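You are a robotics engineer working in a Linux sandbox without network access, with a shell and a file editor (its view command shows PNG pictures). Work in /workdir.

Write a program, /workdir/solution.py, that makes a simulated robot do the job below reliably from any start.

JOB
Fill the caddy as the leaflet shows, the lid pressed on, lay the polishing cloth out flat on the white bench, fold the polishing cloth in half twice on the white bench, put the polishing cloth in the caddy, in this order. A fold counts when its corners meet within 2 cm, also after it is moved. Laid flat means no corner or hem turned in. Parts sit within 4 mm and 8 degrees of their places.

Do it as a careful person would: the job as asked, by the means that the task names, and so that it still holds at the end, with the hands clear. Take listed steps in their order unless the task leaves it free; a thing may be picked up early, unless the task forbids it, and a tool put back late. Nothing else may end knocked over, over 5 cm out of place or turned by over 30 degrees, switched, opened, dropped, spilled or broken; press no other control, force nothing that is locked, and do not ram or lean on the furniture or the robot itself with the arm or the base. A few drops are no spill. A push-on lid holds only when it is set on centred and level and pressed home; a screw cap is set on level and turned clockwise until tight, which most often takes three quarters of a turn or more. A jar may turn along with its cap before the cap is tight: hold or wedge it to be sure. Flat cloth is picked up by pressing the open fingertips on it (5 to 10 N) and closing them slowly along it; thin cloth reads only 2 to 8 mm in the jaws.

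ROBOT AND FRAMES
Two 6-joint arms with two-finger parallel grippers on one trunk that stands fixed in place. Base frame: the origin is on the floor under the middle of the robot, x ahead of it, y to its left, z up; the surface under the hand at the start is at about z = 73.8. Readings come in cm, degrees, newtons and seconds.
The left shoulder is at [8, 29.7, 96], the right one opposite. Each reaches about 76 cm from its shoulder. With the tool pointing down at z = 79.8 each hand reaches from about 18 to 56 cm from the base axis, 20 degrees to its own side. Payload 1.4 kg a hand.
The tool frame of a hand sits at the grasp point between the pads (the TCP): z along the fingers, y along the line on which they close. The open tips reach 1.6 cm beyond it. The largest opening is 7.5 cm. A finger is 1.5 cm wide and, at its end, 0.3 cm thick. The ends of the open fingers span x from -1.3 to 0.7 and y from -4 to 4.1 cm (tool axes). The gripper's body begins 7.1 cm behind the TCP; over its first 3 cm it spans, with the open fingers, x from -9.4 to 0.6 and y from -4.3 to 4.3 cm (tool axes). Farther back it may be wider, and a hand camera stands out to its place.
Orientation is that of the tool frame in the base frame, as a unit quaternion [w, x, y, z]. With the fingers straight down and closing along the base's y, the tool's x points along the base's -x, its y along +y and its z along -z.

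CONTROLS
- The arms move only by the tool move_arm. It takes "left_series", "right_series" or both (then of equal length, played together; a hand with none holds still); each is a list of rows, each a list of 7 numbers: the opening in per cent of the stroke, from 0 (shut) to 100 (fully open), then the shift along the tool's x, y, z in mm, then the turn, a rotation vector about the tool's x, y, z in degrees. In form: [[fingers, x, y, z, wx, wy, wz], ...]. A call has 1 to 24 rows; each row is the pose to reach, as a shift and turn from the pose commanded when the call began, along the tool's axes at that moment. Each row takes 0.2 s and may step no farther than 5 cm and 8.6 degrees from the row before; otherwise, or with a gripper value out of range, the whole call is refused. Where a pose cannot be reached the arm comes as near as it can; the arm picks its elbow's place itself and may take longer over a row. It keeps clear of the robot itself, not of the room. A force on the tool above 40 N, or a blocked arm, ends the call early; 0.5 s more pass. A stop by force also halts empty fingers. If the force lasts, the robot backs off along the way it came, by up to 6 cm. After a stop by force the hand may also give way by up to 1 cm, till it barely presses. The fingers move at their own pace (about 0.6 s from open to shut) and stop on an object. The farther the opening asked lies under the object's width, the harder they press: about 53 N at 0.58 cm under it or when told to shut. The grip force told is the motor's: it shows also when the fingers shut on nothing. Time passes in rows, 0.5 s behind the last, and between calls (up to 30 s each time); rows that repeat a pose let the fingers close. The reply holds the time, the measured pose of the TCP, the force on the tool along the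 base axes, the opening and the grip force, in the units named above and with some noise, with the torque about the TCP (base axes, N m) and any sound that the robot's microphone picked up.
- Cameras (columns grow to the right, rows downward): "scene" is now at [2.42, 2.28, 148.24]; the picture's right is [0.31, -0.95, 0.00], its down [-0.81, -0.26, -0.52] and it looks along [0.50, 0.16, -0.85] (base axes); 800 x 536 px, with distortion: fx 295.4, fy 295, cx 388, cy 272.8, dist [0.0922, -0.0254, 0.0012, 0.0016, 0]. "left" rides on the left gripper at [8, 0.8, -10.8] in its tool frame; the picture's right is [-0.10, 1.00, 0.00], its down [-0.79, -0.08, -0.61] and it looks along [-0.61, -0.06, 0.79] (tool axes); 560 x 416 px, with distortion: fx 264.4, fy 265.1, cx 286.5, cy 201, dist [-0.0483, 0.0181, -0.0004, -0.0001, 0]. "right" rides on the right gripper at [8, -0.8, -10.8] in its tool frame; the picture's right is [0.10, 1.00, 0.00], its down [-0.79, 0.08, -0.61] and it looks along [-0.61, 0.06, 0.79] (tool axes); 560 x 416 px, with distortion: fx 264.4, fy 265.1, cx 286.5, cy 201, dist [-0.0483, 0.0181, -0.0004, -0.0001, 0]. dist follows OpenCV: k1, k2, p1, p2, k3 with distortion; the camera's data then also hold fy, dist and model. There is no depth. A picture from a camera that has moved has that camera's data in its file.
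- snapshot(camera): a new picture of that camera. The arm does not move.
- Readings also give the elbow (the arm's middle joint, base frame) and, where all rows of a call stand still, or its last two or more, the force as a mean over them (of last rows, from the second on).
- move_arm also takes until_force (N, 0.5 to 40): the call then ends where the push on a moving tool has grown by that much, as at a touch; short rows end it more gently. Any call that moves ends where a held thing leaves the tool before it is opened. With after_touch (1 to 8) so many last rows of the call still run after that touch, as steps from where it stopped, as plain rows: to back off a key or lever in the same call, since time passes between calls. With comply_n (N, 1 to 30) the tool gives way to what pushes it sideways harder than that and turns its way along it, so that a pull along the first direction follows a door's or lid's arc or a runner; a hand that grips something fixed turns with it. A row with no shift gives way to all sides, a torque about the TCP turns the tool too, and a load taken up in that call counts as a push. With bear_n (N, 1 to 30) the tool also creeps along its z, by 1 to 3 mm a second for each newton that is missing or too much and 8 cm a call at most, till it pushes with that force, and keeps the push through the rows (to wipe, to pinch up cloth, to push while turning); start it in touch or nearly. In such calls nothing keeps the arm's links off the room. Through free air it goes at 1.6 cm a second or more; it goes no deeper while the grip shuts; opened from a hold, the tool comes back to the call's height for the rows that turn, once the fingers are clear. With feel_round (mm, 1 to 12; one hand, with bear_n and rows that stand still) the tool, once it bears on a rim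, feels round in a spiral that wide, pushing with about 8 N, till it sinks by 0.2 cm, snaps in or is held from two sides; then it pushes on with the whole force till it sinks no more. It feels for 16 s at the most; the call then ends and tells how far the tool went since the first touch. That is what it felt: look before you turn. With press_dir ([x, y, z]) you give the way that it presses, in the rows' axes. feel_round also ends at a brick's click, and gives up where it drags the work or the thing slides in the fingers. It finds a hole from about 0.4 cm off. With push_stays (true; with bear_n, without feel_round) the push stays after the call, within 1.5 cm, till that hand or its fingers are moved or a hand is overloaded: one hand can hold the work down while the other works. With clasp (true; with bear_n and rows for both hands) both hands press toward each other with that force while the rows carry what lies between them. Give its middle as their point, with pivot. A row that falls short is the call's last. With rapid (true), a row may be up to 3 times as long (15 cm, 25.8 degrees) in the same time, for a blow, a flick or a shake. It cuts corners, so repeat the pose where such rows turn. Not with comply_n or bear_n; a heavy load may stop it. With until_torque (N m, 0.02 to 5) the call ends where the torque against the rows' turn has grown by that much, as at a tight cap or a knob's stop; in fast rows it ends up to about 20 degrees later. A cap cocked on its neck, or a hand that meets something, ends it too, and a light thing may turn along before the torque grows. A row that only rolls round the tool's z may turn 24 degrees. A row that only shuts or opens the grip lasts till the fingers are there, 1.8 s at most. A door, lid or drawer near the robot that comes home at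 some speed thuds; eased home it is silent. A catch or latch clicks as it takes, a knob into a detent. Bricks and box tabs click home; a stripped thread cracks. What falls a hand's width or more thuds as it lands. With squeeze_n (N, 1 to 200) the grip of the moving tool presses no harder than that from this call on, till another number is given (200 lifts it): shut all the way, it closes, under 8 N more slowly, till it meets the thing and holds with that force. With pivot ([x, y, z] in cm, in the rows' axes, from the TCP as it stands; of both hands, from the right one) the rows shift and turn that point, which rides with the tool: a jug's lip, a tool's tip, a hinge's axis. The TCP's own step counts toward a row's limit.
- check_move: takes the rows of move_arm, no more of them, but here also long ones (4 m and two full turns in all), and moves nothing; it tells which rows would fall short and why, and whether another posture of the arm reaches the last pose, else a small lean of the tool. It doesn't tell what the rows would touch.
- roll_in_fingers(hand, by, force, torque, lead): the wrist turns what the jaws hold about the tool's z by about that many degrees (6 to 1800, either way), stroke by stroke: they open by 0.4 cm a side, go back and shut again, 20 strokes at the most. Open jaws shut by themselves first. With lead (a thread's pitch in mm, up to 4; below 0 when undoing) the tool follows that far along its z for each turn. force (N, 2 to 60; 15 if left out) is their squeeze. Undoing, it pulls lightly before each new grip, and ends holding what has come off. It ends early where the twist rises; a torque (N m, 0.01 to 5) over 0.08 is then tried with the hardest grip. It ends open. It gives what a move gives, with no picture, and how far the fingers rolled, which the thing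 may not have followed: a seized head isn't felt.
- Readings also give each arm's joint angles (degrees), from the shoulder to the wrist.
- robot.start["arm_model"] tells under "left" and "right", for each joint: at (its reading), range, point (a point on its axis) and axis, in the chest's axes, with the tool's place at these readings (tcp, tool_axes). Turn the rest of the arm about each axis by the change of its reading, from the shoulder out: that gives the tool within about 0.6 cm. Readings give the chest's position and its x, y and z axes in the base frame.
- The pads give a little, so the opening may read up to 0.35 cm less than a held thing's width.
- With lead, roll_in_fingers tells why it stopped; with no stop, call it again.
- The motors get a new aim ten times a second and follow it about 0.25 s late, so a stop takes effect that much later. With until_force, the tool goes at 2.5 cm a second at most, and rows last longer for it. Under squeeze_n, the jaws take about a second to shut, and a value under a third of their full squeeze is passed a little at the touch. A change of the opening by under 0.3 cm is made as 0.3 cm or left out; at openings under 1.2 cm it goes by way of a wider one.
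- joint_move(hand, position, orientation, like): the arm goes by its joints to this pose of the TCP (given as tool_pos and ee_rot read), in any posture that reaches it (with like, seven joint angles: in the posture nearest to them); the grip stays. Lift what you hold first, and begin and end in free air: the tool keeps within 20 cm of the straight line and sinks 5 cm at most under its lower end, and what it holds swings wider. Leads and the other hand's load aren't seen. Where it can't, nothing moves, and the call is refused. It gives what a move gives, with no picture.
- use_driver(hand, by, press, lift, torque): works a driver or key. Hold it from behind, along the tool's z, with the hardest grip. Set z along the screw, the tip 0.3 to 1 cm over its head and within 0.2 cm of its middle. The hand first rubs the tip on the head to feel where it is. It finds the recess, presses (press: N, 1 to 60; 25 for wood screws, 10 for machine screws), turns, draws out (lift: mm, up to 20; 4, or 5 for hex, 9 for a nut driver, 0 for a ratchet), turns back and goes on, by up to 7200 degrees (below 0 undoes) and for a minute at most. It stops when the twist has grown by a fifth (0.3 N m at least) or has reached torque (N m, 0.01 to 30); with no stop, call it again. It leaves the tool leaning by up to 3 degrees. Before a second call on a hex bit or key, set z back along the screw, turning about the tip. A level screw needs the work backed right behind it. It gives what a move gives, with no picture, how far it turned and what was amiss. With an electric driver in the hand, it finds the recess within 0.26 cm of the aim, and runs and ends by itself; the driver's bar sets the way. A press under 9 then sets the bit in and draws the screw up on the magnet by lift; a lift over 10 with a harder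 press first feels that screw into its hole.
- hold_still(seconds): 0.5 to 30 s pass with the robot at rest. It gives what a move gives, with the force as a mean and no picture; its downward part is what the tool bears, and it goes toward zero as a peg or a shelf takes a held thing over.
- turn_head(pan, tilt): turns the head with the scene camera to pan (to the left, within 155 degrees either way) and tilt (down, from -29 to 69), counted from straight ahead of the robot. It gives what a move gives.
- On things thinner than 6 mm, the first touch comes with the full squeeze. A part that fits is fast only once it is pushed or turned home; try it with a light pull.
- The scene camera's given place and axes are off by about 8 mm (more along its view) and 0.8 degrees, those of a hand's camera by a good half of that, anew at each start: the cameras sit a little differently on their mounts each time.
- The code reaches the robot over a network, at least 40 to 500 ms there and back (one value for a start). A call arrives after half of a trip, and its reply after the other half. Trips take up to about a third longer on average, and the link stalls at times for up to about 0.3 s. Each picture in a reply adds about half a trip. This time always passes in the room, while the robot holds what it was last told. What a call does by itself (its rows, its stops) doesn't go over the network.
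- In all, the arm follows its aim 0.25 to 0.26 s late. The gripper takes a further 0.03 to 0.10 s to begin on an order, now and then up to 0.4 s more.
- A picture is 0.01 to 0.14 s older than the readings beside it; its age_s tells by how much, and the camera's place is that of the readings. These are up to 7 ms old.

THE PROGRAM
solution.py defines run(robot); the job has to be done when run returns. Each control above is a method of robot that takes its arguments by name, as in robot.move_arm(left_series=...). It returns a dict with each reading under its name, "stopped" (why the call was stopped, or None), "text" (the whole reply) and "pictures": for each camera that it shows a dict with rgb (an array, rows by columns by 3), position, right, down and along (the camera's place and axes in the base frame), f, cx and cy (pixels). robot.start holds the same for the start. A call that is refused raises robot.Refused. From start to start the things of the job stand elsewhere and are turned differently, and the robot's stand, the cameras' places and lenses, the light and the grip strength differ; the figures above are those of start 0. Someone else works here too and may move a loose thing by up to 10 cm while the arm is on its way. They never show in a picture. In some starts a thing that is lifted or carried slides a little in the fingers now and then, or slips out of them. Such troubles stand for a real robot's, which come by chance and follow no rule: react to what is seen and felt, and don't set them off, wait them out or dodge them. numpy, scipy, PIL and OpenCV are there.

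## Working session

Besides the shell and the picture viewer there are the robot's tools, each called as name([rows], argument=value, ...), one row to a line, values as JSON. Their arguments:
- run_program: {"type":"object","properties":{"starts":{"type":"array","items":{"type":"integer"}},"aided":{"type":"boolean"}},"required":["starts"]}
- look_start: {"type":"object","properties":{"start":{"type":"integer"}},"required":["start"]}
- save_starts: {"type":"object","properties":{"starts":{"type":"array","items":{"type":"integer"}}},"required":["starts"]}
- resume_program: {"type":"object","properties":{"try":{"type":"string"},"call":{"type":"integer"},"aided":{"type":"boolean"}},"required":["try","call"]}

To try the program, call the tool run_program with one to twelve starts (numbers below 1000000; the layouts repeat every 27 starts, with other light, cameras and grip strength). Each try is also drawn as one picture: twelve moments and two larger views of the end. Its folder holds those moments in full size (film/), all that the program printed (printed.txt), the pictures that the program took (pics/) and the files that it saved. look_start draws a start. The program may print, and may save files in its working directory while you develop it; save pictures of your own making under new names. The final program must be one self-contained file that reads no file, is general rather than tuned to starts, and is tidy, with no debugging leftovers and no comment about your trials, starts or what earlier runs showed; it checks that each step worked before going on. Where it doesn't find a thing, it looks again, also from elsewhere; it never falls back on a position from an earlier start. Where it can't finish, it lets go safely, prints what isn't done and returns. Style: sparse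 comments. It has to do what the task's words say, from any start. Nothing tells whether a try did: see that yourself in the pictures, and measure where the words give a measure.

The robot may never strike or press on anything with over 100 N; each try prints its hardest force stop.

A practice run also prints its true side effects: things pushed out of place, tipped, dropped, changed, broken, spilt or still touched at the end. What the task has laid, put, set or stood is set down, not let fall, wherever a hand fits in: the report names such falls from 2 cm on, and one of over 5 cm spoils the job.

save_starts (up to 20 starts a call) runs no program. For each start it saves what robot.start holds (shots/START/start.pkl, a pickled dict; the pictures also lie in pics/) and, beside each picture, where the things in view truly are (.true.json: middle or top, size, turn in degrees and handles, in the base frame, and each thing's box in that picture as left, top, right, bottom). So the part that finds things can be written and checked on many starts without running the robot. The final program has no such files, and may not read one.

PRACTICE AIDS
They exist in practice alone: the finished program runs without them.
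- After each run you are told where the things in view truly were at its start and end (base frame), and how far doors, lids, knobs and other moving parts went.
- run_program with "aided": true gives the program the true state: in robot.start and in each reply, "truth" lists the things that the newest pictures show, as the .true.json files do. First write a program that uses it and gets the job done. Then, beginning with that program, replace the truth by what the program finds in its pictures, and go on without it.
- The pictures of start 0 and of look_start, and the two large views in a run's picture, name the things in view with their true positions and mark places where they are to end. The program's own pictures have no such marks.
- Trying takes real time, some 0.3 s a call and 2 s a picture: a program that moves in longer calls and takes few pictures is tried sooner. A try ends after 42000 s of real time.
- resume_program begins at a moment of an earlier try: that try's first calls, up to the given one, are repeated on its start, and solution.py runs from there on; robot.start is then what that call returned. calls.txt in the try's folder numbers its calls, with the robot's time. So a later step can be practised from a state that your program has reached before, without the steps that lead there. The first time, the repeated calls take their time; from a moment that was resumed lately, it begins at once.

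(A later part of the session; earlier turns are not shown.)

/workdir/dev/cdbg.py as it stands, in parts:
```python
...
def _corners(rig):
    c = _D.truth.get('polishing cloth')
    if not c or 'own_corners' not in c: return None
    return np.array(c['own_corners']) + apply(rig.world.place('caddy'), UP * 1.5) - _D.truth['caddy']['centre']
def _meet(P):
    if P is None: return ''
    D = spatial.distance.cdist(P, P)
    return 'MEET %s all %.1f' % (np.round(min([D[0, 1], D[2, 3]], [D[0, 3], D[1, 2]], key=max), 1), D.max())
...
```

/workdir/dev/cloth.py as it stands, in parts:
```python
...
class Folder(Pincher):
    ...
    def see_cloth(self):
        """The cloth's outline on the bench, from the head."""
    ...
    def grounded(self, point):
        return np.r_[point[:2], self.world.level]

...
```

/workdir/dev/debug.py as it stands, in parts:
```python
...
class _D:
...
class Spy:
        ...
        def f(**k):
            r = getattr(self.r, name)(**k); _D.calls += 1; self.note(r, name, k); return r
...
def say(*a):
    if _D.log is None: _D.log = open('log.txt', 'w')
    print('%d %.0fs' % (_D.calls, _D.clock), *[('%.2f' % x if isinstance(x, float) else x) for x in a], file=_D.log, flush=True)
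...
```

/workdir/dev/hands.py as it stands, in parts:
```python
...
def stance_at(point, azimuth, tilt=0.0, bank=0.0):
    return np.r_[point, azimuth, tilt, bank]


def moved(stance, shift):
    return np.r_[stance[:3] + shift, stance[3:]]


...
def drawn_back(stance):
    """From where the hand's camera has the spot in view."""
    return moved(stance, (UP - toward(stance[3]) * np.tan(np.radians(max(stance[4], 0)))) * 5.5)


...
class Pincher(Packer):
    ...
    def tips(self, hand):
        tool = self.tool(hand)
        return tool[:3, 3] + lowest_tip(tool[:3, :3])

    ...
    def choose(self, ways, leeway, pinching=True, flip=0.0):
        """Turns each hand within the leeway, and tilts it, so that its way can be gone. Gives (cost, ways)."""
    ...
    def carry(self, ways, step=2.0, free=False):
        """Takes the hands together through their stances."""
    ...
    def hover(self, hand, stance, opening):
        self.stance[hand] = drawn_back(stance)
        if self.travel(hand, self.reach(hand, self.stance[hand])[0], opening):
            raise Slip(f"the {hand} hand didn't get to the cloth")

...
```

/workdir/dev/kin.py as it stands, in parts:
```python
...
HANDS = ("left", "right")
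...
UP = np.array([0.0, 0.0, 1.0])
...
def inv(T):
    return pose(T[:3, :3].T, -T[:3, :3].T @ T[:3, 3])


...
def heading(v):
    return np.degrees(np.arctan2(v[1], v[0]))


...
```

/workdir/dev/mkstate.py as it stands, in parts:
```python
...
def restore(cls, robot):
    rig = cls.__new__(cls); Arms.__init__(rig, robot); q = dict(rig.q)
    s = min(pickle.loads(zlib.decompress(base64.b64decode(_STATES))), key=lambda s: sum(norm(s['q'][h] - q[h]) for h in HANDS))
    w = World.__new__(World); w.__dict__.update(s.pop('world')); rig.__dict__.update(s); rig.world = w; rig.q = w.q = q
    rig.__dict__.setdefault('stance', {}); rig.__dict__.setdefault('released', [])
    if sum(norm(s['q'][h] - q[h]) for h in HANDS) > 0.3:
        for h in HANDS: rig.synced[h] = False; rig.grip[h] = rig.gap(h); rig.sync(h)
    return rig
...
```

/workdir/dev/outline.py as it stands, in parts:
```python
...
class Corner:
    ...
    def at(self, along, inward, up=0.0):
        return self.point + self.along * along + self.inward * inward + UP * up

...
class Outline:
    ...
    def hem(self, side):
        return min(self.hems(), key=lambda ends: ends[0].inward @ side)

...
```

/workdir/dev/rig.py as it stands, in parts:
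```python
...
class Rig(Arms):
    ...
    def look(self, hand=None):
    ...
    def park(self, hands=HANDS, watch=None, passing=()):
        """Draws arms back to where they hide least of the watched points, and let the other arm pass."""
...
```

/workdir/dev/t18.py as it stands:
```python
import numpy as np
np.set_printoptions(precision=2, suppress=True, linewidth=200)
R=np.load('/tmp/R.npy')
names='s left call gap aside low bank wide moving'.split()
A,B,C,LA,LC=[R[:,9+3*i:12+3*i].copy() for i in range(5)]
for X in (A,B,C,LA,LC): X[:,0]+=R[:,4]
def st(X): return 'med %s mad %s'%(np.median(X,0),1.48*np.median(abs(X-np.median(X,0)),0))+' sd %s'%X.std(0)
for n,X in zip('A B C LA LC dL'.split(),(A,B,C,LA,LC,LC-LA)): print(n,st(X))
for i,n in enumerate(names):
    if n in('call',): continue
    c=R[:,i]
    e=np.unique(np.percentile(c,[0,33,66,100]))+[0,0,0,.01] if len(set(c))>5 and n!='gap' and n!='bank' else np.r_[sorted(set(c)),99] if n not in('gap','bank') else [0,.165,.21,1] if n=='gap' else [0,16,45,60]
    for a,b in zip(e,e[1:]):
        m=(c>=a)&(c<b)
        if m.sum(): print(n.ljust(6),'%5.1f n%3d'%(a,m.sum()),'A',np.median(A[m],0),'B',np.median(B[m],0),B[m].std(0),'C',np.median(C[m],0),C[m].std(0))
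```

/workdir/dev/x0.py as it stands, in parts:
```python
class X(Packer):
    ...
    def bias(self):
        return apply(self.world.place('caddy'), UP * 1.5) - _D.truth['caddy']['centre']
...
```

```bash
cd /workdir && cat dev/cdbg.py | head -60; cat >> dev/t18.py <<'E'
print('B-A',st(B-A)); print('C-A',st(C-A)); print('C-B',st(C-B))
X=np.c_[np.ones(len(R)),A,R[:,4],R[:,6]/50,R[:,7],R[:,8],LA[:,:2]]
for n,Y in (('B',B),('C',C)):
  for k in range(3):
    c=np.linalg.lstsq(X,Y[:,k],rcond=None)[0]; r=Y[:,k]-X@c; print(n,k,c,'res %.2f mad %.2f'%(r.std(),1.48*np.median(abs(r))))
E
python dev/t18.py | tail -9
```

```text
def _DL(rig, p):
    a = apply(inv(rig.bench), p); return np.round(np.stack([a[..., 0] + BENCH_HALF[0], BENCH_HALF[1] - a[..., 1], a[..., 2]], -1), 1)
def _corners(rig):
    c = _D.truth.get('polishing cloth')
    if not c or 'own_corners' not in c: return None
    return np.array(c['own_corners']) + apply(rig.world.place('caddy'), UP * 1.5) - _D.truth['caddy']['centre']
def _meet(P):
    if P is None: return ''
    D = spatial.distance.cdist(P, P)
    return 'MEET %s all %.1f' % (np.round(min([D[0, 1], D[2, 3]], [D[0, 3], D[1, 2]], key=max), 1), D.max())
def dbg_flaw(o, *m): o.measures = m
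def dbg_cloth(rig, o, sides):
    v = _D.view; S = 6
    d, l = np.meshgrid(np.arange(47, -3, -1 / S), np.arange(-1, 64, 1 / S), indexing='ij')
    im = sample(v.rgb, v.project(apply(rig.bench, np.stack([d - BENCH_HALF[0], BENCH_HALF[1] - l, 0 * d], -1))))
    def px(p): a = _DL(rig, v.at_height(v.project(p), rig.world.level)); return np.array([int((a[1] + 1) * S), int((47 - a[0]) * S)])
    for t in o.vertices(): cv2.putText(im, '%.0f' % (100 * t.square), tuple(px(t.point - t.inward * 2) + [-8, 4]), 0, 0.45, (255, 0, 0), 1)
    P = _corners(rig); f = o.flaw(sides)
    for k, p in enumerate(P if P is not None else []):
        cv2.circle(im, tuple(px(p)), 2, (0, 0, 255), -1); cv2.putText(im, str(k), tuple(px(p) + [3, -3]), 0, 0.4, (0, 0, 255), 1)
    dbg('image', rig, 'top', im)
    say('CLOTH', len(sides), 'area %.2f' % (o.area / CLOTH_SIDE ** 2), 'flaw', float(f), *[np.round(m, 1) for m in o.measures if f < 3], *(('open', _D.truth['polishing cloth']['lies_open'], np.round(P[:, 2] - rig.world.level, 1) if f < 3 else '', _meet(P) if sides else '') if P is not None else ()))
    if f < 1.5 or not getattr(_D, 'once', 0): _D.once = 1; dbg('stage', rig, 's%d' % _D.calls); _D.notes.pop()
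    _D.notes.append('%s%.0f' % ('aFG'[len(sides)], 100 * o.area / CLOTH_SIDE ** 2))
    _D.n = getattr(_D, 'n', 0) + 1
    if _D.n > globals().get('MAXN', 99) or (globals().get('STRICT') and sides and f > 1): raise KeyError('enough')
def dbg_close(rig, v, o): o.view = v
def dbg_corner(rig, o, c, f):
    im = sample(o.view.rgb, o.view.project(plane_grid(o.plane, o.half, o.CELL)))
    def px(p): return tuple(np.round((apply(inv(o.plane), p)[:2] + o.half) / o.CELL).astype(int)[::-1].tolist())
    cv2.circle(im, px(c.point), 2, (255, 0, 0), -1)
    for leg in (f.along, f.inward) if f else []: cv2.line(im, px(f.point), px(f.point + 6 * leg), (0, 0, 255), 1)
    P = _corners(rig); b = ''; A = np.array([c.along, c.inward, UP])
    if P is not None and f:
        low = P[P[:, 2] < rig.world.level + 2.5]; b = (f.point - low[np.argmin(norm((low - f.point) * LEVEL))]) if len(low) else np.zeros(3)
        _D.bias = {**getattr(_D, 'bias', {}), o.view.hand: b * LEVEL * (norm(b * LEVEL) < 2)}; b = np.round(A @ b, 1)
    say('  corner', f and np.round(A @ (f.point - c.point), 1)[:2], 'seen-true', b)
    cv2.imwrite('k%03d.jpg' % _D.calls, im[::-1, ::-1, ::-1])
def dbg_hold(rig, value, cost, hold): say('  hold', float(value), float(cost), *['%s %s %.2f' % (h[0], _DL(rig, t.point)[:2], getattr(t, 'square', 9)) for h, t in hold.items()])
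def _ways(rig, ways): return ['%s %s>%s roll %.0f>%.0f tilt %d bank %d lean %s' % (h[0], *[_DL(rig, s[:3])[:2].round().astype(int) for s in w[[0, -1]]], *[s[3] - heading(s[:3] - arm_root(h)) for s in w[[0, -1]]], w[0, 4], w[-1, 5], rig.reach(h, w[-1])[1]) for h, w in (ways or {}).items()]
def dbg_lay(rig, cost, ways): say('  lay', float(cost), *_ways(rig, ways))
def dbg_half(rig, h): _D.half = '%.1f/%.0f' % (rig.gap(h), rig.state[h + '_finger_force'])
def dbg_pinch(rig, h, gap, s): say('  pinch', h, _D.half, gap, s.round()); _D.pinches = getattr(_D, 'pinches', []) + [gap]
def _fmt(v): return '[' + ' '.join('%.1f' % x for x in v) + ']'
def dbg_mates(rig, mates): _D.mates = mates
def dbg_down(rig, mates):
    _D.mates = mates = mates or _D.mates
    for h, m in mates.items() if globals().get('DOWN') else []:
        v = rig.look(h); cv2.imwrite('p%03d.jpg' % _D.calls, v.rgb[:, :, ::-1]); P = _corners(rig); t = rig.tips(h); A = np.array([m.along, m.inward, UP])
        if P is None: continue
        near = [k for k in range(4) if norm((P[k] - t) * LEVEL) < 11 and P[k, 2] > t[2] - 14]
        say('  DOWN', h[0], 'z %.1f' % (t[2] - rig.world.level), rig.gap(h), *['%d%s' % (k, np.round(A @ (P[k] + getattr(_D, 'bias', {}).get(h, 0) - rig.grounded(t)), 1)) for k in near], _meet(P) if len(near) > 1 else '')
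def dbg_end(rig):
    rig.look(); say('END', _meet(_corners(rig))); _D.notes.append(_meet(_corners(rig)))
B-A med [ 0.1  -1.67 -2.3 ] mad [0.65 0.84 1.04] sd [0.71 0.79 0.97]
C-A med [ 0.17 -1.93 -2.4 ] mad [0.78 0.9  0.89] sd [0.87 0.89 0.93]
C-B med [ 0.   -0.19 -0.1 ] mad [0.15 0.27 0.15] sd [0.37 0.37 0.28]
B 0 [ 0.35  0.73  0.23 -0.01 -0.14 -0.04  0.01  0.03  0.09 -0.04] res 0.59 mad 0.53
B 1 [-1.51  0.05  0.7  -0.09 -0.02  0.41 -0.07  0.06  0.08  0.02] res 0.75 mad 0.78
B 2 [ 0.74  0.24 -0.03  0.15 -0.07 -0.01  0.03 -0.02 -0.04  0.07] res 0.41 mad 0.38
C 0 [ 0.28  0.73  0.28 -0.11 -0.13  0.03 -0.02  0.03  0.06 -0.09] res 0.74 mad 0.80
C 1 [-2.16  0.04  0.65 -0.08 -0.11  0.5  -0.09  0.02  0.1  -0.04] res 0.82 mad 0.85
C 2 [ 0.53  0.12  0.01  0.13 -0.03 -0.04  0.02 -0.03 -0.03  0.05] res 0.27 mad 0.27
```

```bash
cd /workdir && cat dev/outline.py; ls runs/053_start6 | grep '^p' | head -20
```

```text
# ---------------------------------------------------------------- the cloth's outline

CLOTH_SIDE = 29.7
LEVEL = np.array([1.0, 1.0, 0.0])


def left_of(v):
    return np.cross(UP, v)


class Vertex:
    """A tip of the outline; square tells how much it looks like a free corner of the cloth."""

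    def __init__(self, index, point, inward, square):
        self.index, self.point, self.inward, self.square = index, point, inward, square

    def corner(self, other):
        """As one end of a hem that runs to the other vertex."""
        along = unit(other.point - self.point)
        return Corner(self.point, along, left_of(along) * np.sign(left_of(along) @ self.inward))


class Corner:
    """A square corner, with the ways along one of its hems and inward from that hem."""

    def __init__(self, point, along, inward):
        self.point, self.along, self.inward = point, along, inward

    def at(self, along, inward, up=0.0):
        return self.point + self.along * along + self.inward * inward + UP * up

    def turned(self):
        return Corner(self.point, self.inward, self.along)


class Outline:
    """The cloth's rim in one picture, laid onto a level plane; it runs anticlockwise."""

    CELL, STEP = 0.125, 0.25

    def __init__(self, view, plane, half, bare):
        self.plane, self.half = plane, np.array(half, float)
        grid = plane_grid(plane, half, self.CELL)
        px = view.project(grid)
        self.known = view.shows(px) & (apply(inv(view.T), grid)[..., 2] > 1) & (sample(np.float32(bare), px) > 0.5)
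        r, g, b = cv2.split(view.smooth / view.white.astype(np.float32))
        rich = (np.minimum(r, g) - b) / (0.5 * (r + g) + 0.04)
        rough = cloth_mask(view, bare & view.clear)
        full = np.median(rich[rough]) if rough.any() else 1.0
        near = cv2.dilate(np.uint8(rough), np.ones((5, 5), np.uint8))
        self.mask = ndimage.binary_fill_holes((sample(rich * near, px) > 0.42 * full) & self.known)
        self.area = self.mask.sum() * self.CELL ** 2
        self.inside = cv2.distanceTransform(np.uint8(np.pad(self.known, 1)), cv2.DIST_L2, 3)[1:-1, 1:-1] * self.CELL
        rims = cv2.findContours(np.uint8(self.mask), cv2.RETR_EXTERNAL, cv2.CHAIN_APPROX_NONE)[0]
        self.rims = [self.trace(rim) for rim in sorted(rims, key=cv2.contourArea, reverse=True) if len(rim) > 50]
        self.points, self.seen = self.rims[0] if self.rims else (np.zeros((0, 3)), np.zeros(0, bool))

    def trace(self, rim):
        cells = rim[::-1 if cv2.contourArea(rim, True) > 0 else 1, 0, ::-1].astype(float)
        cells = ndimage.gaussian_filter1d(cells, 1.2, axis=0, mode="wrap")
        run = np.r_[0, np.cumsum(norm(np.diff(cells, axis=0)))] * self.CELL
        cells = np.column_stack([np.interp(np.arange(0, run[-1], self.STEP), run, c) for c in cells.T])
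        return self.place(cells), sample(self.inside, cells[:, ::-1]) > 0.4

    def place(self, cells):
        return apply(self.plane, np.c_[cells * self.CELL - self.half, np.zeros(len(cells))])

    def share(self, points):
        """How many of these points show, and how many of those show cloth, as shares."""
        px = ((apply(inv(self.plane), points)[:, :2] + self.half) / self.CELL)[:, ::-1]
        known = sample(self.inside, px) > 0.2
        return known.mean(), (sample(np.float32(self.mask), px) * known).sum() / max(known.sum(), 1)

    def stretch(self, index, first, last):
        return self.points[(index + np.arange(round(first / self.STEP), round(last / self.STEP) + 1)) % len(self.points)]

    def vertices(self):
        P, found = self.points, []
        legs = [unit(np.roll(P, -k * 10, 0) - P) for k in (1, -1)]
        bend = np.degrees(np.arctan2(np.cross(legs[0], legs[1])[:, 2], (legs[0] * legs[1]).sum(1))) % 360
        for i in np.flatnonzero((bend == ndimage.minimum_filter1d(bend, 17, mode="wrap")) & (bend < 145) & self.seen):
            ahead, behind = self.stretch(i, 0.75, 6), self.stretch(i, -6, -0.75)[::-1]
            ways = [unit(leg[-1] - leg[0]) for leg in (ahead, behind)]
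            crooked = max(np.abs((leg - leg[0]) @ left_of(way)).max() for leg, way in zip((ahead, behind), ways))
            angle = np.degrees(np.arccos(ways[0] @ ways[1]))
            flaws = ((angle - 90) / 16) ** 2 + ((bend[i] - 94) / 18) ** 2 + (crooked / 0.4) ** 2
            found.append(Vertex(i, P[i], unit(legs[0][i] + legs[1][i]), 1 / (1 + flaws)))
        return found

    def bulge(self, a, b):
        """How far the rim strays from the straight line between two vertices."""
        count = len(self.points)
        between = self.points[(a.index + np.linspace(0, wrap(b.index - a.index, count), 40).astype(int)) % count]
        return np.abs((between - a.point) @ left_of(unit(b.point - a.point))).max()

    def quad(self):
        """The corners, anticlockwise, of the four straight sides that fit the rim best."""
        P, normals, offsets = self.points, [], []
        way = unit(np.roll(P, -8, 0) - np.roll(P, 8, 0))
        yaw = np.degrees(np.angle(np.exp(4j * np.arctan2(way[:, 1], way[:, 0])).sum())) / 4
        for along in map(toward, yaw + np.arange(0, 360, 90)):
            x, y = (P[way @ along >= min(0.8, np.sort(way @ along)[-3])] @ axis for axis in (along, left_of(along)))
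            slope, offset = 0.0, np.median(y)
            for scale in (1.0, 0.5, 0.3):
                slope, offset = np.polyfit(x, y, 1, w=1 / np.hypot(scale, y - slope * x - offset))
            normals.append((left_of(along) - slope * along)[:2])
            offsets.append(offset)
        return np.array([np.r_[np.linalg.pinv([normals[k - 1], normals[k]]) @ [offsets[k - 1], offsets[k]], P[0, 2]] for k in range(4)])

    def hems(self):
        """Each side's two corners, anticlockwise."""
        quad = self.quad()
        return [(Corner(a, unit(b - a), left_of(unit(b - a))), Corner(b, unit(a - b), left_of(unit(b - a))))
                for a, b in zip(quad, np.roll(quad, -1, 0))]

    def hem(self, side):
        return min(self.hems(), key=lambda ends: ends[0].inward @ side)

    def flaw(self, sides):
        """Over 1 if this isn't the flat cloth, halved once toward each of the sides."""
        hems = self.hems()
        wrong = [norm(a.point - b.point) - CLOTH_SIDE / (1 + any(abs(a.along @ side) > 0.7 for side in sides)) for a, b in hems]
        lack = spatial.distance.cdist([a.point for a, _ in hems], self.points).min(1).max()
        stray = np.abs(np.min([(self.points - a.point) @ a.inward for a, _ in hems], 0)).max()
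        dbg("flaw", self, wrong, lack, stray)
        return max(np.abs(wrong).max() / 1.3, lack / 1.4, stray / 1.3)

    def tip(self, point, inward, within=3.5):
        """The outermost seen point of the rim near this one, or None."""
        best = None
        for P, seen in self.rims:
            depth = (P - point) @ inward
            peak = depth == ndimage.minimum_filter1d(depth, 17, mode="wrap")
            for p in P[peak & ndimage.minimum_filter1d(seen, 3, mode="wrap") & (norm((P - point) * LEVEL) < within)]:
                best = p if best is None or norm(p - point) < norm(best - point) else best
        return best

    def corner(self, near):
        """Finds a square corner again by its hem and, if that shows, its other edge; or gives None."""
        if not self.rims:
            return None
        P = np.vstack([P[seen] for P, seen in self.rims])
        N = np.vstack([left_of(unit(np.roll(P, -3, 0) - np.roll(P, 3, 0)))[seen] for P, seen in self.rims])
        point, legs = near.point, np.array([near.along, near.inward])
        for band in (6.0, 3.5, 2.0, 1.0, 0.6, 0.5):
            local = (P - point) @ legs.T
            rows, misses = [np.diag([0.05, 0.05, 6.0])], [np.zeros(3)]
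            for k in (0, 1):
                on = (np.abs(local[:, 1 - k]) < band) & (N @ legs[1 - k] > 0.9)
                on &= (local[:, k] > 1 - band) & (local[:, k] < 9)
                on &= on.sum() >= 5
                if not k and not on.any():
                    return None
                weight = 1 / np.hypot(1, local[on, k] / 4) / np.hypot(1, 3 * local[on, 1 - k] / band)
                turn = local[on, k] * (left_of(legs[k]) @ legs[1 - k])
                rows.append(np.c_[np.tile(legs[1 - k, :2], (on.sum(), 1)), turn] * weight[:, None])
                misses.append(local[on, 1 - k] * weight)
            dx, dy, turn = np.linalg.lstsq(np.vstack(rows), np.concatenate(misses), rcond=None)[0]
            point, legs = point + [dx, dy, 0], legs @ rot_z(np.degrees(turn)).T
        return Corner(point, *legs)
p1031.jpg
p1032.jpg
p1034.jpg
p1035.jpg
p1046.jpg
p1047.jpg
p1112.jpg
p1113.jpg
p1115.jpg
p1116.jpg
p1127.jpg
p1128.jpg
p1179.jpg
p1180.jpg
p1183.jpg
p1184.jpg
p1195.jpg
p1196.jpg
p1261.jpg
p1262.jpg
```

```bash
cd /workdir && cat dev/sh.py; python - <<'E'
import cv2,glob,numpy as np
ims=[]
for s in (6,15):
    fs=sorted(glob.glob(f'runs/053_start{s}/p*.jpg'),key=lambda f:int(f.split('/p')[-1][:-4]))
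    for t in (1,4):
        g=fs[6*t:6*t+6]
        ims.append(np.hstack([cv2.imread(f)[40:340,60:500] for f in g[t%2::2]]))
cv2.imwrite('v/a.png',np.vstack(ims))
E
```

```text
from lib import *
# sh.py cols scale run:start:call,call ...
ims=[]
for a in sys.argv[3:]:
    n,s,c=a.split(':');d=run_dir(n,s)
    for k in c.split(','):
        if '-' in k and k[0].isdigit():
            lo,hi=map(int,k.split('-'));ks=[x for x in looks(d) if lo<=x<=hi]
        elif k.isdigit(): ks=[int(k)]
        else:
            ims+=[label(cv2.imread(f)[:,:,::-1],os.path.basename(f)[:-4]) for f in sorted(glob.glob(f'{d}/{k}*.jpg'))];continue
        for x in ks:
            im=get_view(d,x).rgb
            if im.shape[1]==800: im=im[20:436,120:680]
            ims.append(label(im,f'{s}:{x}'))
montage(ims,int(sys.argv[1]),scale=float(sys.argv[2]))
```

View /workdir/v/a.png

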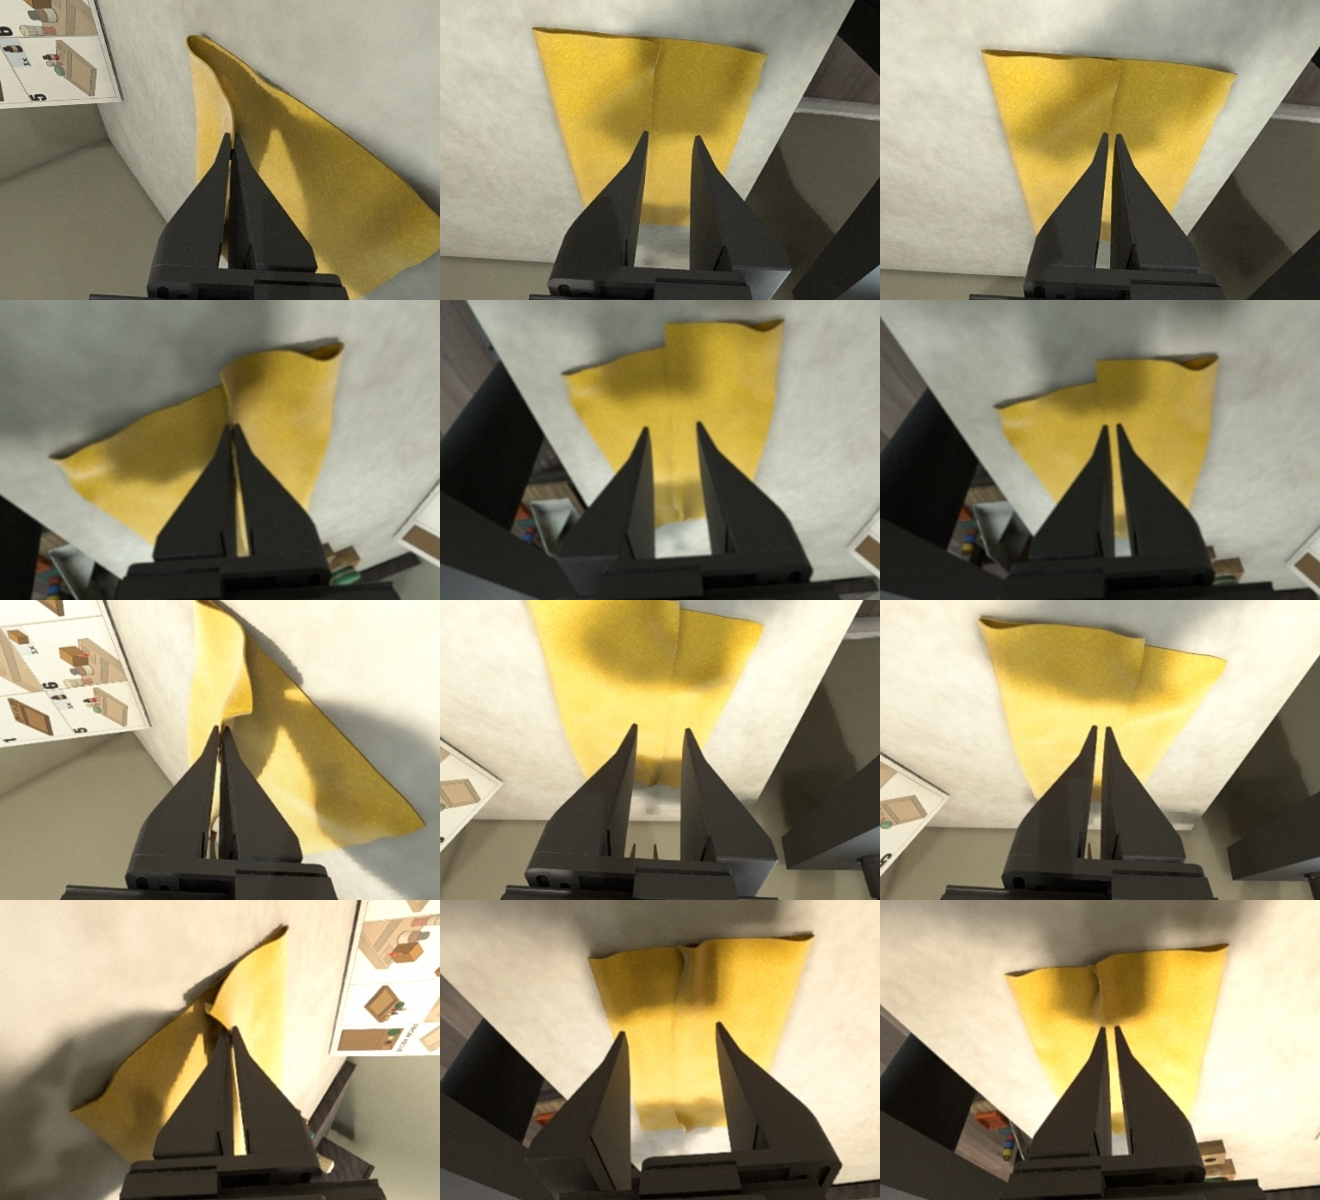

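```bash
cd /workdir && cat dev/mkstate.py dev/c6.py dev/build.py; for s in 1 3 4 6 8 11; do echo S$s; grep -h 'CLOTH [12]' runs/052_start$s/log.txt | cut -c1-150; ls runs/052_start$s | grep state_s | tr '\n' ' '; done
```

```text
import sys,pickle,base64,zlib,glob,numpy as np
# mkstate run:start:stage ...  -> dev/state.py
S=[]
for a in sys.argv[1:]:
    n,s,st=a.split(':');d=glob.glob(f'/workdir/runs/{int(n):03d}_start{s}*')[0]
    S.append(pickle.load(open(f'{d}/state_{st}.pkl','rb')))
open('/workdir/dev/state.py','w').write('''

import pickle, base64, zlib
_STATES = %r
def restore(cls, robot):
    rig = cls.__new__(cls); Arms.__init__(rig, robot); q = dict(rig.q)
    s = min(pickle.loads(zlib.decompress(base64.b64decode(_STATES))), key=lambda s: sum(norm(s['q'][h] - q[h]) for h in HANDS))
    w = World.__new__(World); w.__dict__.update(s.pop('world')); rig.__dict__.update(s); rig.world = w; rig.q = w.q = q
    rig.__dict__.setdefault('stance', {}); rig.__dict__.setdefault('released', [])
    if sum(norm(s['q'][h] - q[h]) for h in HANDS) > 0.3:
        for h in HANDS: rig.synced[h] = False; rig.grip[h] = rig.gap(h); rig.sync(h)
    return rig
''' % base64.b64encode(zlib.compress(pickle.dumps(S))))

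def run(robot):
    rig = restore(Folder, robot); rig.sides = []; rig.stale = 0
    rig.pack_cloth()
    rig.park(); rig.look(); say('END', _meet(_corners(rig)))
MAXN = 10; DOWN = 1
import sys,re,os
mods=['kin','view','shapes','body','world','find','rig','parts']+[m for m in ('outline','hands','cloth') if os.path.exists(f'/workdir/dev/{m}.py')]
final=sys.argv[1]=='final'
src=''.join(open(f'/workdir/dev/{m}.py').read() for m in mods+(['job'] if final else sys.argv[1:]+['cdbg','debug']))
if final: src=re.sub(r'(?m)^ *dbg\(.*\n','',src)
compile(src,'solution.py','exec')
open('/workdir/solution.py','w').write(src);print(src.count('\n'),'lines')
S1
792 1133s CLOTH 1 area 0.50 flaw 0.49 [ 0.1  0.4 -0.3 -0.6] 0.70 0.60 open 0.49 [1.  0.1 0.8 0.5] MEET [1.2 2.9] all 29.2
816 1172s CLOTH 2 area 0.25 flaw 0.67 [-0.6  0.1  0.9 -0.3] 0.50 0.50 open 0.27 [2.2 3.4 0.6 0.5] MEET [1.6 2.6] all 3.5
state_s632.pkl state_s737.pkl state_s792.pkl state_s816.pkl S3
354 661s CLOTH 1 area 0.49 flaw 0.47 [-0.1  0.3 -0.6 -0.5] 0.40 0.20 open 0.50 [0.3 0.4 0.5 0.1] MEET [1.3 1. ] all 29.4
381 704s CLOTH 2 area 0.25 flaw 0.33 [-0.3 -0.2  0.  -0. ] 0.50 0.30 open 0.26 [0.2 3.  2.7 0.1] MEET [1.3 0.9] all 3.1
state_s171.pkl state_s297.pkl state_s354.pkl state_s381.pkl S4
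481 801s CLOTH 1 area 0.50 flaw 0.79 [ 0.4  0.6 -1.  -0.2] 0.80 0.50 open 0.49 [0.1 0.1 0.7 0.6] MEET [0.8 1.4] all 28.8
507 841s CLOTH 2 area 0.25 flaw 0.55 [-0.1  0.1 -0.4  0.1] 0.80 0.50 open 0.26 [0.1 0.5 1.1 0.7] MEET [1.  1.8] all 10.6
state_s273.pkl state_s439.pkl state_s481.pkl state_s507.pkl S6
471 763s CLOTH 1 area 0.47 flaw 1.42 [-0.3  0.4 -1.8 -0.2] 0.50 0.40 open 0.47 [0.1 0.4 0.3 0.1] MEET [1.3 0.4] all 29.5
561 940s CLOTH 1 area 0.51 flaw 0.58 [ 0.3  0.3 -0.4  0.2] 0.80 0.60 open 0.51 [0.6 0.1 0.1 0.4] MEET [1.8 1.7] all 30.1
586 975s CLOTH 2 area 0.27 flaw 0.75 [0.6 0.5 0.4 0.1] 1.10 0.80 open 0.26 [0.6 0.1 2.  1.7] MEET [1.8 1.7] all 3.2
state_s196.pkl state_s416.pkl state_s471.pkl state_s506.pkl state_s561.pkl state_s586.pkl S8
304 540s CLOTH 1 area 0.49 flaw 1.34 [-0.7  0.3  0.3 -0.5] 1.50 1.70 open 0.50 [0.1 0.3 1.5 0.1] MEET [1.  4.1] all 29.5
534 1028s CLOTH 1 area 0.49 flaw 1.16 [-0.6  0.3  0.  -0.3] 1.60 1.40 open 0.51 [0.1 0.4 1.  0.1] MEET [2.4 2.8] all 29.3
690 1353s CLOTH 1 area 0.48 flaw 0.95 [-0.4  0.5 -1.2 -0.5] 0.60 0.50 open 0.47 [0.4 0.1 0.1 0.3] MEET [1.6 1.7] all 29.4
738 1412s CLOTH 2 area 0.25 flaw 0.50 [ 0.5 -0.  -0.2 -0.3] 0.70 0.40 open 0.25 [2.2 2.8 0.1 0.1] MEET [0.9 1. ] all 3.4
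759 1448s CLOTH 2 area 0.25 flaw 0.47 [-0.2  0.3 -0.6 -0.1] 0.60 0.40 open 0.25 [2.2 3.2 0.1 0.4] MEET [1.4 3.4] all 3.5
state_s151.pkl state_s230.pkl state_s261.pkl state_s304.pkl state_s492.pkl state_s534.pkl state_s635.pkl state_s690.pkl state_s738.pkl state_s759.pkl S11
341 545s CLOTH 1 area 0.48 flaw 1.18 [ 0.2  0.5 -1.5 -0.2] 1.30 0.90 open 0.47 [0.  1.2 0.6 0.3] MEET [0.6 1.3] all 28.9
583 1056s CLOTH 1 area 0.50 flaw 0.38 [-0.1  0.5 -0.3  0. ] 0.50 0.30 open 0.50 [0.6 0.2 0.4 0.6] MEET [1.7 2.3] all 29.6
609 1094s CLOTH 2 area 0.29 flaw 4.03 open 0.29  MEET [1.6 2.1] all 6.4
state_s177.pkl state_s298.pkl state_s341.pkl state_s474.pkl state_s539.pkl state_s583.pkl 
```

```bash
cd /workdir && dev/lg 52 3 335 381 'follow\|route\| obs \|touch\|STAGE' 170 | head -30
```

```text
338 636s corner [ 0.6 -0.4] seen-true [ 0.2 0.1 -0.6]
339 636s corner [ 1.4 -1.4] seen-true [-0. -0.1 -0.1]
341 639s corner [ 0.1 -0. ] seen-true [ 0.2 0.1 -0.6]
342 639s corner [0.4 0.1] seen-true [ 0.4 -0.1 -0.1]
345 644s DOWN l z 1.9 0.19 1[-1.6 -1.3 1.3] 2[-2.8 -2. 0.6] MEET [1.8 1.5] all 29.3
346 644s DOWN r z 1.9 0.24 0[-2.8 -0.9 1.5] 3[-2.8 -2.1 0.1] MEET [1.8 1.5] all 29.3
349 649s DOWN l z 12.1 4.01 1[-1.7 1.7 0.4] 2[-2.7 1.7 0.5] MEET [1.3 1. ] all 29.4
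350 649s DOWN r z 11.7 3.96 0[-2.7 2.4 0.3] 3[-2.5 1.1 0.1] MEET [1.3 1. ] all 29.4
354 661s CLOTH 1 area 0.49 flaw 0.47 [-0.1 0.3 -0.6 -0.5] 0.40 0.20 open 0.50 [0.3 0.4 0.5 0.1] MEET [1.3 1. ] all 29.4
354 661s lay 0.42 l [12 26]>[10 53] roll 4>40 tilt 24 bank 50 lean 13
356 668s corner [-0.2 0.4] seen-true [ 0.2 0.4 -0.4]
364 681s pinch left 1.8/4 0.26 [-9. 24. -6.]
366 683s DOWN l z 7.9 0.26 1[-5.1 -2.5 8.3] 2[-4.6 -2.1 8.7] MEET [1.3 0.8] all 23.8
367 683s stayed (np.float64(0.6666666666666666), np.float64(0.0))
369 686s corner [ 0. -0.3] seen-true [ 0.2 -0.8 0.1]
371 689s corner [-0.1 0.4] seen-true [ 0.1 -0.3 0.1]
374 693s DOWN l z 2.4 0.26 0[-4.8 -2. 0.2] 1[-6.1 -0.8 2.5] 2[-5.2 -1.1 2.3] 3[-6.1 -1.7 0.1] MEET [1.3 1. ] all 2.9
376 696s ! {'left': 'row 2 (row 2: the arm would meet the other arm; short by 0.9 cm and 2.0 degrees)'}
377 696s DOWN l z 3.4 3.96 0[-5.2 -0.6 0.2] 1[-6.1 0.5 3. ] 2[-5.3 0.2 2.7] 3[-6.5 -0.3 0.1] MEET [1.3 0.9] all 3.1
381 704s CLOTH 2 area 0.25 flaw 0.33 [-0.3 -0.2 0. -0. ] 0.50 0.30 open 0.26 [0.2 3. 2.7 0.1] MEET [1.3 0.9] all 3.1
381 704s lay 0.00 r [10 52]>[11 84] roll -53>6 tilt 0 bank 50 lean 0
```

```bash
cd /workdir && cat > dev/e7.py <<'E'


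def run(robot):
    rig = restore(Folder, robot); dice = np.random.default_rng(1); U = dice.uniform
    o = rig.see_cloth(); ends = sorted(o.hem(rig.sides[0]), key=lambda c: -c.point[1])
    for hand, c, top, low in zip(HANDS, ends, (1, 0), (2, 3)):
        A = np.array([c.along, c.inward, UP])
        cost, ways = rig.choose({hand: [stance_at(rig.grounded(c.at(2, 2)), heading(c.along + c.inward))] * 2}, 30, pinching=False)
        s0 = ways[hand][0]; say('S0', s0, cost)
        rig.hover(hand, s0, 0.5)
        for n in range(22):
            v = rig.look(hand); P = _corners(rig); cv2.imwrite('p%03d.jpg' % _D.calls, v.rgb[:, :, ::-1])
            if n: say('DRAG', hand, *map(float, (*d, press, wide, *shift, *got[:2], *(A @ (P0[top] - P0[low])), *(A @ (P[top] - P0[top])), *(A @ (P[low] - P0[low])), P[top, 2] - rig.world.level)))
            P0 = P; d = U(1.0, 3.2) + U(-0.3, 0.3, 2); press = U(-0.2, 1.0); wide = dice.choice([0.5, 2.0])
            shift = np.clip(U(-1.2, 1.2, 2) - (A @ (P[top] - P[low]))[:2], -2, 2)
            a = np.r_[rig.grounded(P[top] + d @ A[:2]), s0[3:]]; b = moved(a, shift @ A[:2])
            rig.grip[hand] = wide
            rig.carry({hand: [moved(a, UP * 3), moved(a, UP * 1.4)]}, 1.2, free=True)
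            rig.carry({hand: [moved(a, -UP * press)]}, 0.5); t0 = rig.tips(hand)
            rig.carry({hand: [moved(b, -UP * press)]}, 0.4); got = A @ (rig.tips(hand) - t0)
            rig.carry({hand: [moved(b, UP * 2.5), drawn_back(np.r_[rig.grounded(P[low] + [2, 2] @ A[:2]), s0[3:]])]}, 1.2)
    rig.park(); rig.look(); say('END', _meet(_corners(rig)))
E
python dev/mkstate.py 52:3:s354 && python dev/build.py state e7
```

```text
2655 lines
```

resume_program(try="052_start3", call=354, aided=true)

```text
start 3: the program ran to its end; ended at 1027 s after 238 calls; force stops 0; side effects: none; picture: runs/054_start3/film.png
truly, at the start (base frame, cm): caddy middle [38.9, -30.1, 74.5], turned -96.0 degrees; beeswax tin middle [38.7, -8.6, 75.2], turned 177.0 degrees; round wax brush middle [37.3, -0.1, 78.5], turned -103.0 degrees; small oil flask middle [54.3, -4.5, 77.2], turned -39.0 degrees; cork block middle [45.6, -13.1, 75.4], turned -171.0 degrees; tin lid middle [63.9, 1.7, 73.6], turned 84.0 degrees; polishing cloth middle [48.8, 32.1, 75.2], its own corners [[54.7, 28.9, 73.1], [58.0, 35.3, 74.0], [48.8, 36.9, 77.3], [39.2, 24.1, 73.2]], 19% lying open; white bench top [60.6, -2.1, 73.0], turned -96.0 degrees; caddy top [34.9, -29.7, 73.6], turned -96.0 degrees; brush stand middle [52.3, -14.2, 74.2], turned -96.0 degrees
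truly, at the end (base frame, cm): caddy middle [38.9, -30.1, 74.5], turned -96.0 degrees; beeswax tin middle [50.4, -24.1, 75.8], turned 175.0 degrees; round wax brush middle [49.9, -29.1, 79.1], turned -139.0 degrees; small oil flask middle [49.5, -33.7, 77.8], turned -14.0 degrees; cork block middle [48.7, -38.9, 76.0], turned 84.0 degrees; tin lid middle [50.4, -24.1, 77.7], turned 78.0 degrees; polishing cloth middle [48.8, 26.9, 73.7], its own corners [[37.1, 23.0, 73.3], [50.0, 39.9, 75.1], [50.2, 42.1, 73.7], [36.2, 25.5, 73.1]], 44% lying open; white bench top [60.6, -2.1, 73.0], turned -96.0 degrees; caddy top [34.9, -29.7, 73.6], turned -96.0 degrees
 real 821s
```

```bash
cd /workdir && echo "d d press wide | shift | got | rel0(3) | dtop(3) | dlow(3) z"; grep 'DRAG\|S0\|!' runs/054_start3/log.txt | cut -d' ' -f3- | sed 's/\([0-9]\.[0-9]\)[0-9]/\1/g' | cut -c1-120
```

```text
d d press wide | shift | got | rel0(3) | dtop(3) | dlow(3) z
S0 [ 35.2  22.0  73.1 -54.4   0.     0.  ] 0.0
DRAG left 2.4 1.9 0.9 0.5 -1.2 0.8 -0.8 0.5 1.0 -0.0 -0.1 0.1 1.1 1.7 -0.7 0.5 0.2 2.1
DRAG left 1.9 1.6 0.7 0.5 -1.7 -0.9 -1.2 -0.1 1.8 0.5 1.4 -1.2 -0.5 -0.3 -1.2 -0.2 -0.1 1.8
DRAG left 2.6 2.7 -0.0 0.5 -2.0 -0.7 -1.9 -0.2 1.8 0.2 1.2 -1.6 -0.2 0.1 -1.6 -0.3 0.1 1.9
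DRAG left 2.5 2.6 0.9 0.5 -0.7 0.2 -0.1 0.0 1.8 0.3 1.2 -0.1 -0.0 0.1 -0.1 -0.0 -0.1 2.0
DRAG left 2.0 1.9 0.9 0.5 -2.0 -0.0 -1.4 0.1 1.8 0.3 1.4 -1.6 0.2 -0.3 -1.6 0.3 0.0 1.7
DRAG left 2.7 2.9 -0.1 2.0 -1.8 -0.3 -1.9 -0.2 1.8 0.2 1.1 -1.7 -0.0 -0.1 -1.7 0.0 0.0 1.6
DRAG left 1.2 1.3 0.5 2.0 -1.0 -0.0 -0.6 0.0 1.9 0.1 1.0 -0.5 0.1 0.0 -0.6 0.1 0.0 1.6
DRAG left 2.2 1.9 0.7 0.5 -1.5 0.5 -1.3 0.4 2.0 0.1 1.0 -1.3 0.4 -0.1 -1.2 0.5 0.0 1.5
DRAG left 1.6 1.2 -0.1 0.5 -1.0 0.7 -1.0 1.0 1.9 0.1 0.9 -0.8 1.0 0.0 -0.9 1.2 0.0 1.5
DRAG left 1.9 1.7 0.5 2.0 -1.4 0.8 -1.3 0.8 1.9 -0.0 0.9 -1.1 0.9 0.0 -1.1 0.9 0.0 1.5
DRAG left 1.4 1.7 0.7 2.0 -2.0 0.0 -1.6 0.1 1.9 -0.0 0.9 -1.4 0.1 0.0 -1.4 0.1 0.0 1.5
DRAG left 2.9 3.0 -0.1 2.0 -1.5 1.0 -1.3 1.1 1.9 -0.0 0.9 -0.8 0.8 0.4 -0.9 0.6 0.0 1.9
DRAG left 3.0 2.9 0.0 2.0 -2.0 0.6 -1.8 0.8 2.0 0.1 1.3 -1.5 0.8 0.1 -1.5 0.8 0.1 2.0
DRAG left 1.3 0.9 0.2 2.0 -2.0 0.3 -1.8 0.4 2.0 0.1 1.3 -1.8 0.3 -0.5 -1.7 0.6 -0.1 1.5
DRAG left 1.3 1.1 0.1 2.0 -2.0 0.5 -1.8 0.4 1.8 -0.2 0.9 -1.6 0.5 -0.1 -1.6 0.6 0.0 1.4
DRAG left 1.9 1.9 0.3 0.5 -0.9 0.6 -0.8 0.4 1.8 -0.3 0.8 -0.6 0.4 0.1 -0.5 0.4 0.1 1.5
DRAG left 2.6 2.8 0.0 2.0 -2.0 -0.3 -2.0 -0.3 1.7 -0.2 0.8 -1.6 -0.1 0.4 -1.8 -0.4 -0.1 1.9
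DRAG left 1.0 1.3 0.6 2.0 -2.0 -0.3 -0.1 -0.1 1.9 0.0 1.3 0.0 -0.3 -0.4 0.1 -0.0 0.0 1.5
DRAG left 2.0 1.9 0.5 0.5 -1.3 -0.1 -0.2 -0.1 1.8 -0.2 0.9 0.1 0.0 0.0 0.1 0.0 0.0 1.5
DRAG left 1.9 1.7 0.0 2.0 -2.0 -0.2 -0.1 -0.1 1.8 -0.2 0.9 0.0 -0.1 -0.1 0.0 -0.1 0.0 1.4
DRAG left 1.7 1.9 0.7 0.5 -1.2 0.4 -0.1 0.0 1.8 -0.2 0.8 0.0 0.2 0.5 -0.0 -0.1 0.2 1.9
S0 [31.0 -2.7 73.1 35.5  0.    0.  ] 0.0
DRAG right 1.3 1.4 0.1 2.0 0.5 -2.0 0.7 -1.5 -0.5 1.2 0.3 0.4 -0.5 0.0 0.7 -1.0 0.0 0.4
DRAG right 3.0 3.0 0.8 2.0 -0.0 -1.1 0.2 -0.4 -0.8 1.6 0.3 -0.4 -0.5 0.0 -0.2 -0.8 0.0 0.4
DRAG right 1.3 1.2 0.8 2.0 2.0 -1.7 2.5 -1.1 -1.0 2.0 0.3 1.5 -0.9 -0.2 1.8 -0.9 -0.2 0.2
DRAG right 2.5 2.4 0.2 0.5 2.0 -2.0 2.4 -1.8 -1.4 1.9 0.3 2.4 -1.7 -0.1 2.4 -1.2 -0.6 0.1
DRAG right 3.3 3.0 0.5 2.0 1.1 -1.4 1.6 -1.0 -1.3 1.4 0.8 2.0 -1.2 -0.5 1.9 -0.6 -1.0 -0.4
DRAG right 1.0 1.3 0.1 0.5 1.8 -0.9 1.5 -1.8 -1.2 0.8 1.3 2.4 -0.4 -3.1 2.1 1.3 -2.6 -3.5
DRAG right 1.7 1.1 0.1 0.5 0.4 1.7 0.6 0.0 -0.9 -0.9 0.8 1.1 0.0 -0.4 0.9 0.1 -0.5 -3.9
DRAG right 2.5 2.4 0.2 2.0 1.4 -0.0 1.6 -0.1 -0.7 -1.0 0.9 1.9 -0.0 -0.1 1.8 -0.1 0.0 -4.0
DRAG right 1.9 1.9 -0.0 0.5 0.8 0.7 0.8 0.3 -0.6 -1.0 0.8 1.4 -0.0 -0.1 1.4 0.0 -0.2 -4.1
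DRAG right 2.8 2.9 0.6 0.5 0.9 0.5 0.5 0.2 -0.6 -1.1 0.9 2.1 0.0 -0.3 2.2 0.1 -0.2 -4.4
DRAG right 2.5 2.4 0.9 0.5 1.4 1.2 1.4 0.7 -0.8 -1.1 0.8 2.2 -0.2 0.0 2.4 -0.3 0.1 -4.4
DRAG right 2.0 2.1 0.6 2.0 1.1 0.3 1.1 0.2 -1.0 -1.1 0.7 2.3 0.2 0.1 2.5 0.0 0.2 -4.3
  ! {'right': "row 2 (row 2: the arm would meet the robot's body; short by 0.3 cm and 4.0 degrees)", 'hardest pres
DRAG right 2.8 3.1 -0.0 2.0 0.6 0.1 0.5 -0.0 -1.1 -1.0 0.6 1.6 0.0 0.1 1.8 -0.1 0.2 -4.2
DRAG right 0.9 0.9 0.4 2.0 1.2 1.9 0.5 0.4 -1.3 -0.8 0.5 0.5 -0.4 -0.9 -0.3 -0.1 -1.0 -5.1
  ! {'right': "row 1 (row 1: the arm would meet the robot's body; short by 2.9 cm and 7.0 degrees)", 'hardest pres
DRAG right 3.2 3.2 0.8 0.5 -0.6 0.3 0.0 0.0 -0.5 -1.2 0.6 -0.3 0.8 -0.4 0.2 0.8 -0.1 -5.5
  ! {'hardest press of base, trunk or arm so far': '32 N'}
DRAG right 1.5 1.8 0.1 2.0 0.5 0.7 0.2 0.2 -1.1 -1.2 0.3 0.4 -0.3 0.4 0.1 -0.3 0.2 -5.1
DRAG right 1.3 1.3 0.5 0.5 0.6 1.7 0.0 -0.0 -0.8 -1.2 0.5 -0.3 -0.6 -0.1 -0.2 -0.6 -0.1 -5.2
  ! {'right': "row 2 (row 2: the arm would meet the robot's body; short by 0.4 cm and 2.0 degrees)", 'hardest pres
DRAG right 1.2 1.0 -0.1 0.5 0.2 1.0 0.0 0.0 -0.9 -1.2 0.5 -0.1 0.5 -1.3 -0.3 0.6 -1.2 -6.5
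  ! {'right': "row 1 (row 1: the arm would meet the robot's body; short by 2.6 cm and 3.0 degrees)", 'hardest pres
DRAG right 2.2 1.9 -0.1 2.0 -0.4 0.4 -0.0 0.0 -0.6 -1.4 0.4 0.4 0.4 -0.1 0.5 0.5 0.0 -6.6
DRAG right 3.2 3.0 -0.0 2.0 0.4 1.1 0.1 0.8 -0.7 -1.5 0.3 -2.5 -0.3 1.2 -3.1 -0.3 0.7 -5.4
  ! {'right': "row 5 (row 5: the arm would meet the robot's body; short by 0.9 cm and 3.0 degrees)", 'hardest pres
DRAG right 2.8 2.6 0.9 0.5 -0.7 0.5 0.1 0.6 -0.1 -1.5 0.8 -1.5 0.5 -0.7 -1.2 0.6 -0.6 -6.1
  ! {'hardest press of base, trunk or arm so far': '32 N'}
  ! {'hardest press of base, trunk or arm so far': '32 N'}
```

```bash
cd /workdir && cat > dev/t17.py <<'E'
import numpy as np, glob
np.set_printoptions(precision=2, suppress=True, linewidth=200)
R=[];P=[]
for f in sorted(glob.glob('/workdir/runs/053_start*/log.txt')):
    s=int(f.split('start')[1].split('/')[0]); last={}; bias=[]
    for l in open(f):
        w=l.replace('[',' ').replace(']',' ').split()
        if len(w)>3 and w[2]=='PINCH': last[w[3]]=list(map(float,w[4:]))
        if len(w)>3 and w[2]=='stretch': span=float(w[-1])
        if len(w)>3 and w[2]=='corner': bias.append(list(map(float,w[-3:-1])) if 'None' not in l else [0,0])
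        if len(w)>3 and w[2]=='REL': R.append([s,w[3]=='left']+list(map(float,w[4:]))); P.append(last[w[3]]+[span]+bias[-2 if w[3]=='left' else -1])
P=np.array(P);R=np.array(R)
A,B,C,LA,LC=[R[:,9+3*i:12+3*i].copy() for i in range(5)]
for X in (A,B,C,LA,LC): X[:,0]+=R[:,4]
p=dict(zip('nth aside bite bank force half lift roll shove tilt halfgap gap span b0 b1'.split(),P.T)); p.update(low=R[:,5],rbank=R[:,6]/50,wide=R[:,7],moving=R[:,8],left=R[:,1])
p['span']=p['span']+2*p['aside']
print('span',p['span'].mean(),p['span'].std(),'bias',np.median(P[:,-2:],0),1.48*np.median(abs(P[:,-2:]-np.median(P[:,-2:],0)),0))
for s in (8,11,15): p['s%d'%s]=1.*(R[:,0]==s)
ok=np.hypot(p['b0'],p['b1'])<2
names='aside bite force half lift shove span b0 b1 low rbank wide left s8 s11 s15'.split()
X=np.c_[[p[n]-p[n].mean() for n in names]+[np.ones(len(R))]].T[ok]
for n,Y in (('A',A),('B',B),('C',C)):
  for k in range(2):
    c=np.linalg.lstsq(X,Y[ok,k],rcond=None)[0]; r=Y[ok,k]-X@c; se=np.sqrt(np.diag(np.linalg.inv(X.T@X)))*r.std()
    print(n,k,' '.join('%s %.2f'%(m,v) for m,v,e in zip(names+['1'],c,se) if abs(v)>1.8*e),'| res %.2f mad %.2f'%(r.std(),1.48*np.median(abs(r))))
print(np.corrcoef(B[::2,0],B[1::2,0])[0,1],np.corrcoef(B[::2,1],B[1::2,1])[0,1])
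E
python dev/t17.py
```

```text
span 30.640468749999997 0.5269678289738733 bias [ 0.1  -0.05] [0.3  0.67]
A 0 bite 0.29 b0 0.95 1 0.91 | res 0.59 mad 0.55
A 1 aside -0.22 half 0.25 span 0.21 b1 0.93 s8 -0.56 s11 -1.25 s15 -0.57 1 -0.57 | res 0.51 mad 0.54
B 0 span 0.43 b0 1.06 1 1.02 | res 0.63 mad 0.61
B 1 b1 0.87 low -0.26 rbank 0.49 s8 -0.81 s11 -1.90 s15 -1.24 1 -2.21 | res 0.73 mad 0.77
C 0 span 0.49 b0 1.28 low -0.22 1 1.04 | res 0.71 mad 0.77
C 1 bite -0.47 b1 0.86 low -0.22 rbank 0.53 s8 -0.77 s11 -2.03 s15 -1.15 1 -2.46 | res 0.78 mad 0.80
-0.26918928960989474 -0.00707073671552783
```

```bash
cd /workdir && python - <<'E'
import cv2,glob,numpy as np
fs=sorted(glob.glob(f'runs/054_start3/p*.jpg'),key=lambda f:int(f.split('/p')[-1][:-4]))
g=[fs[i] for i in (0,1,5,22,23,24)]
ims=[cv2.imread(f)[0:300,60:500] for f in g]
cv2.imwrite('v/a.png',np.vstack([np.hstack(ims[:3]),np.hstack(ims[3:])]))
E
```

```text
(no output)
```

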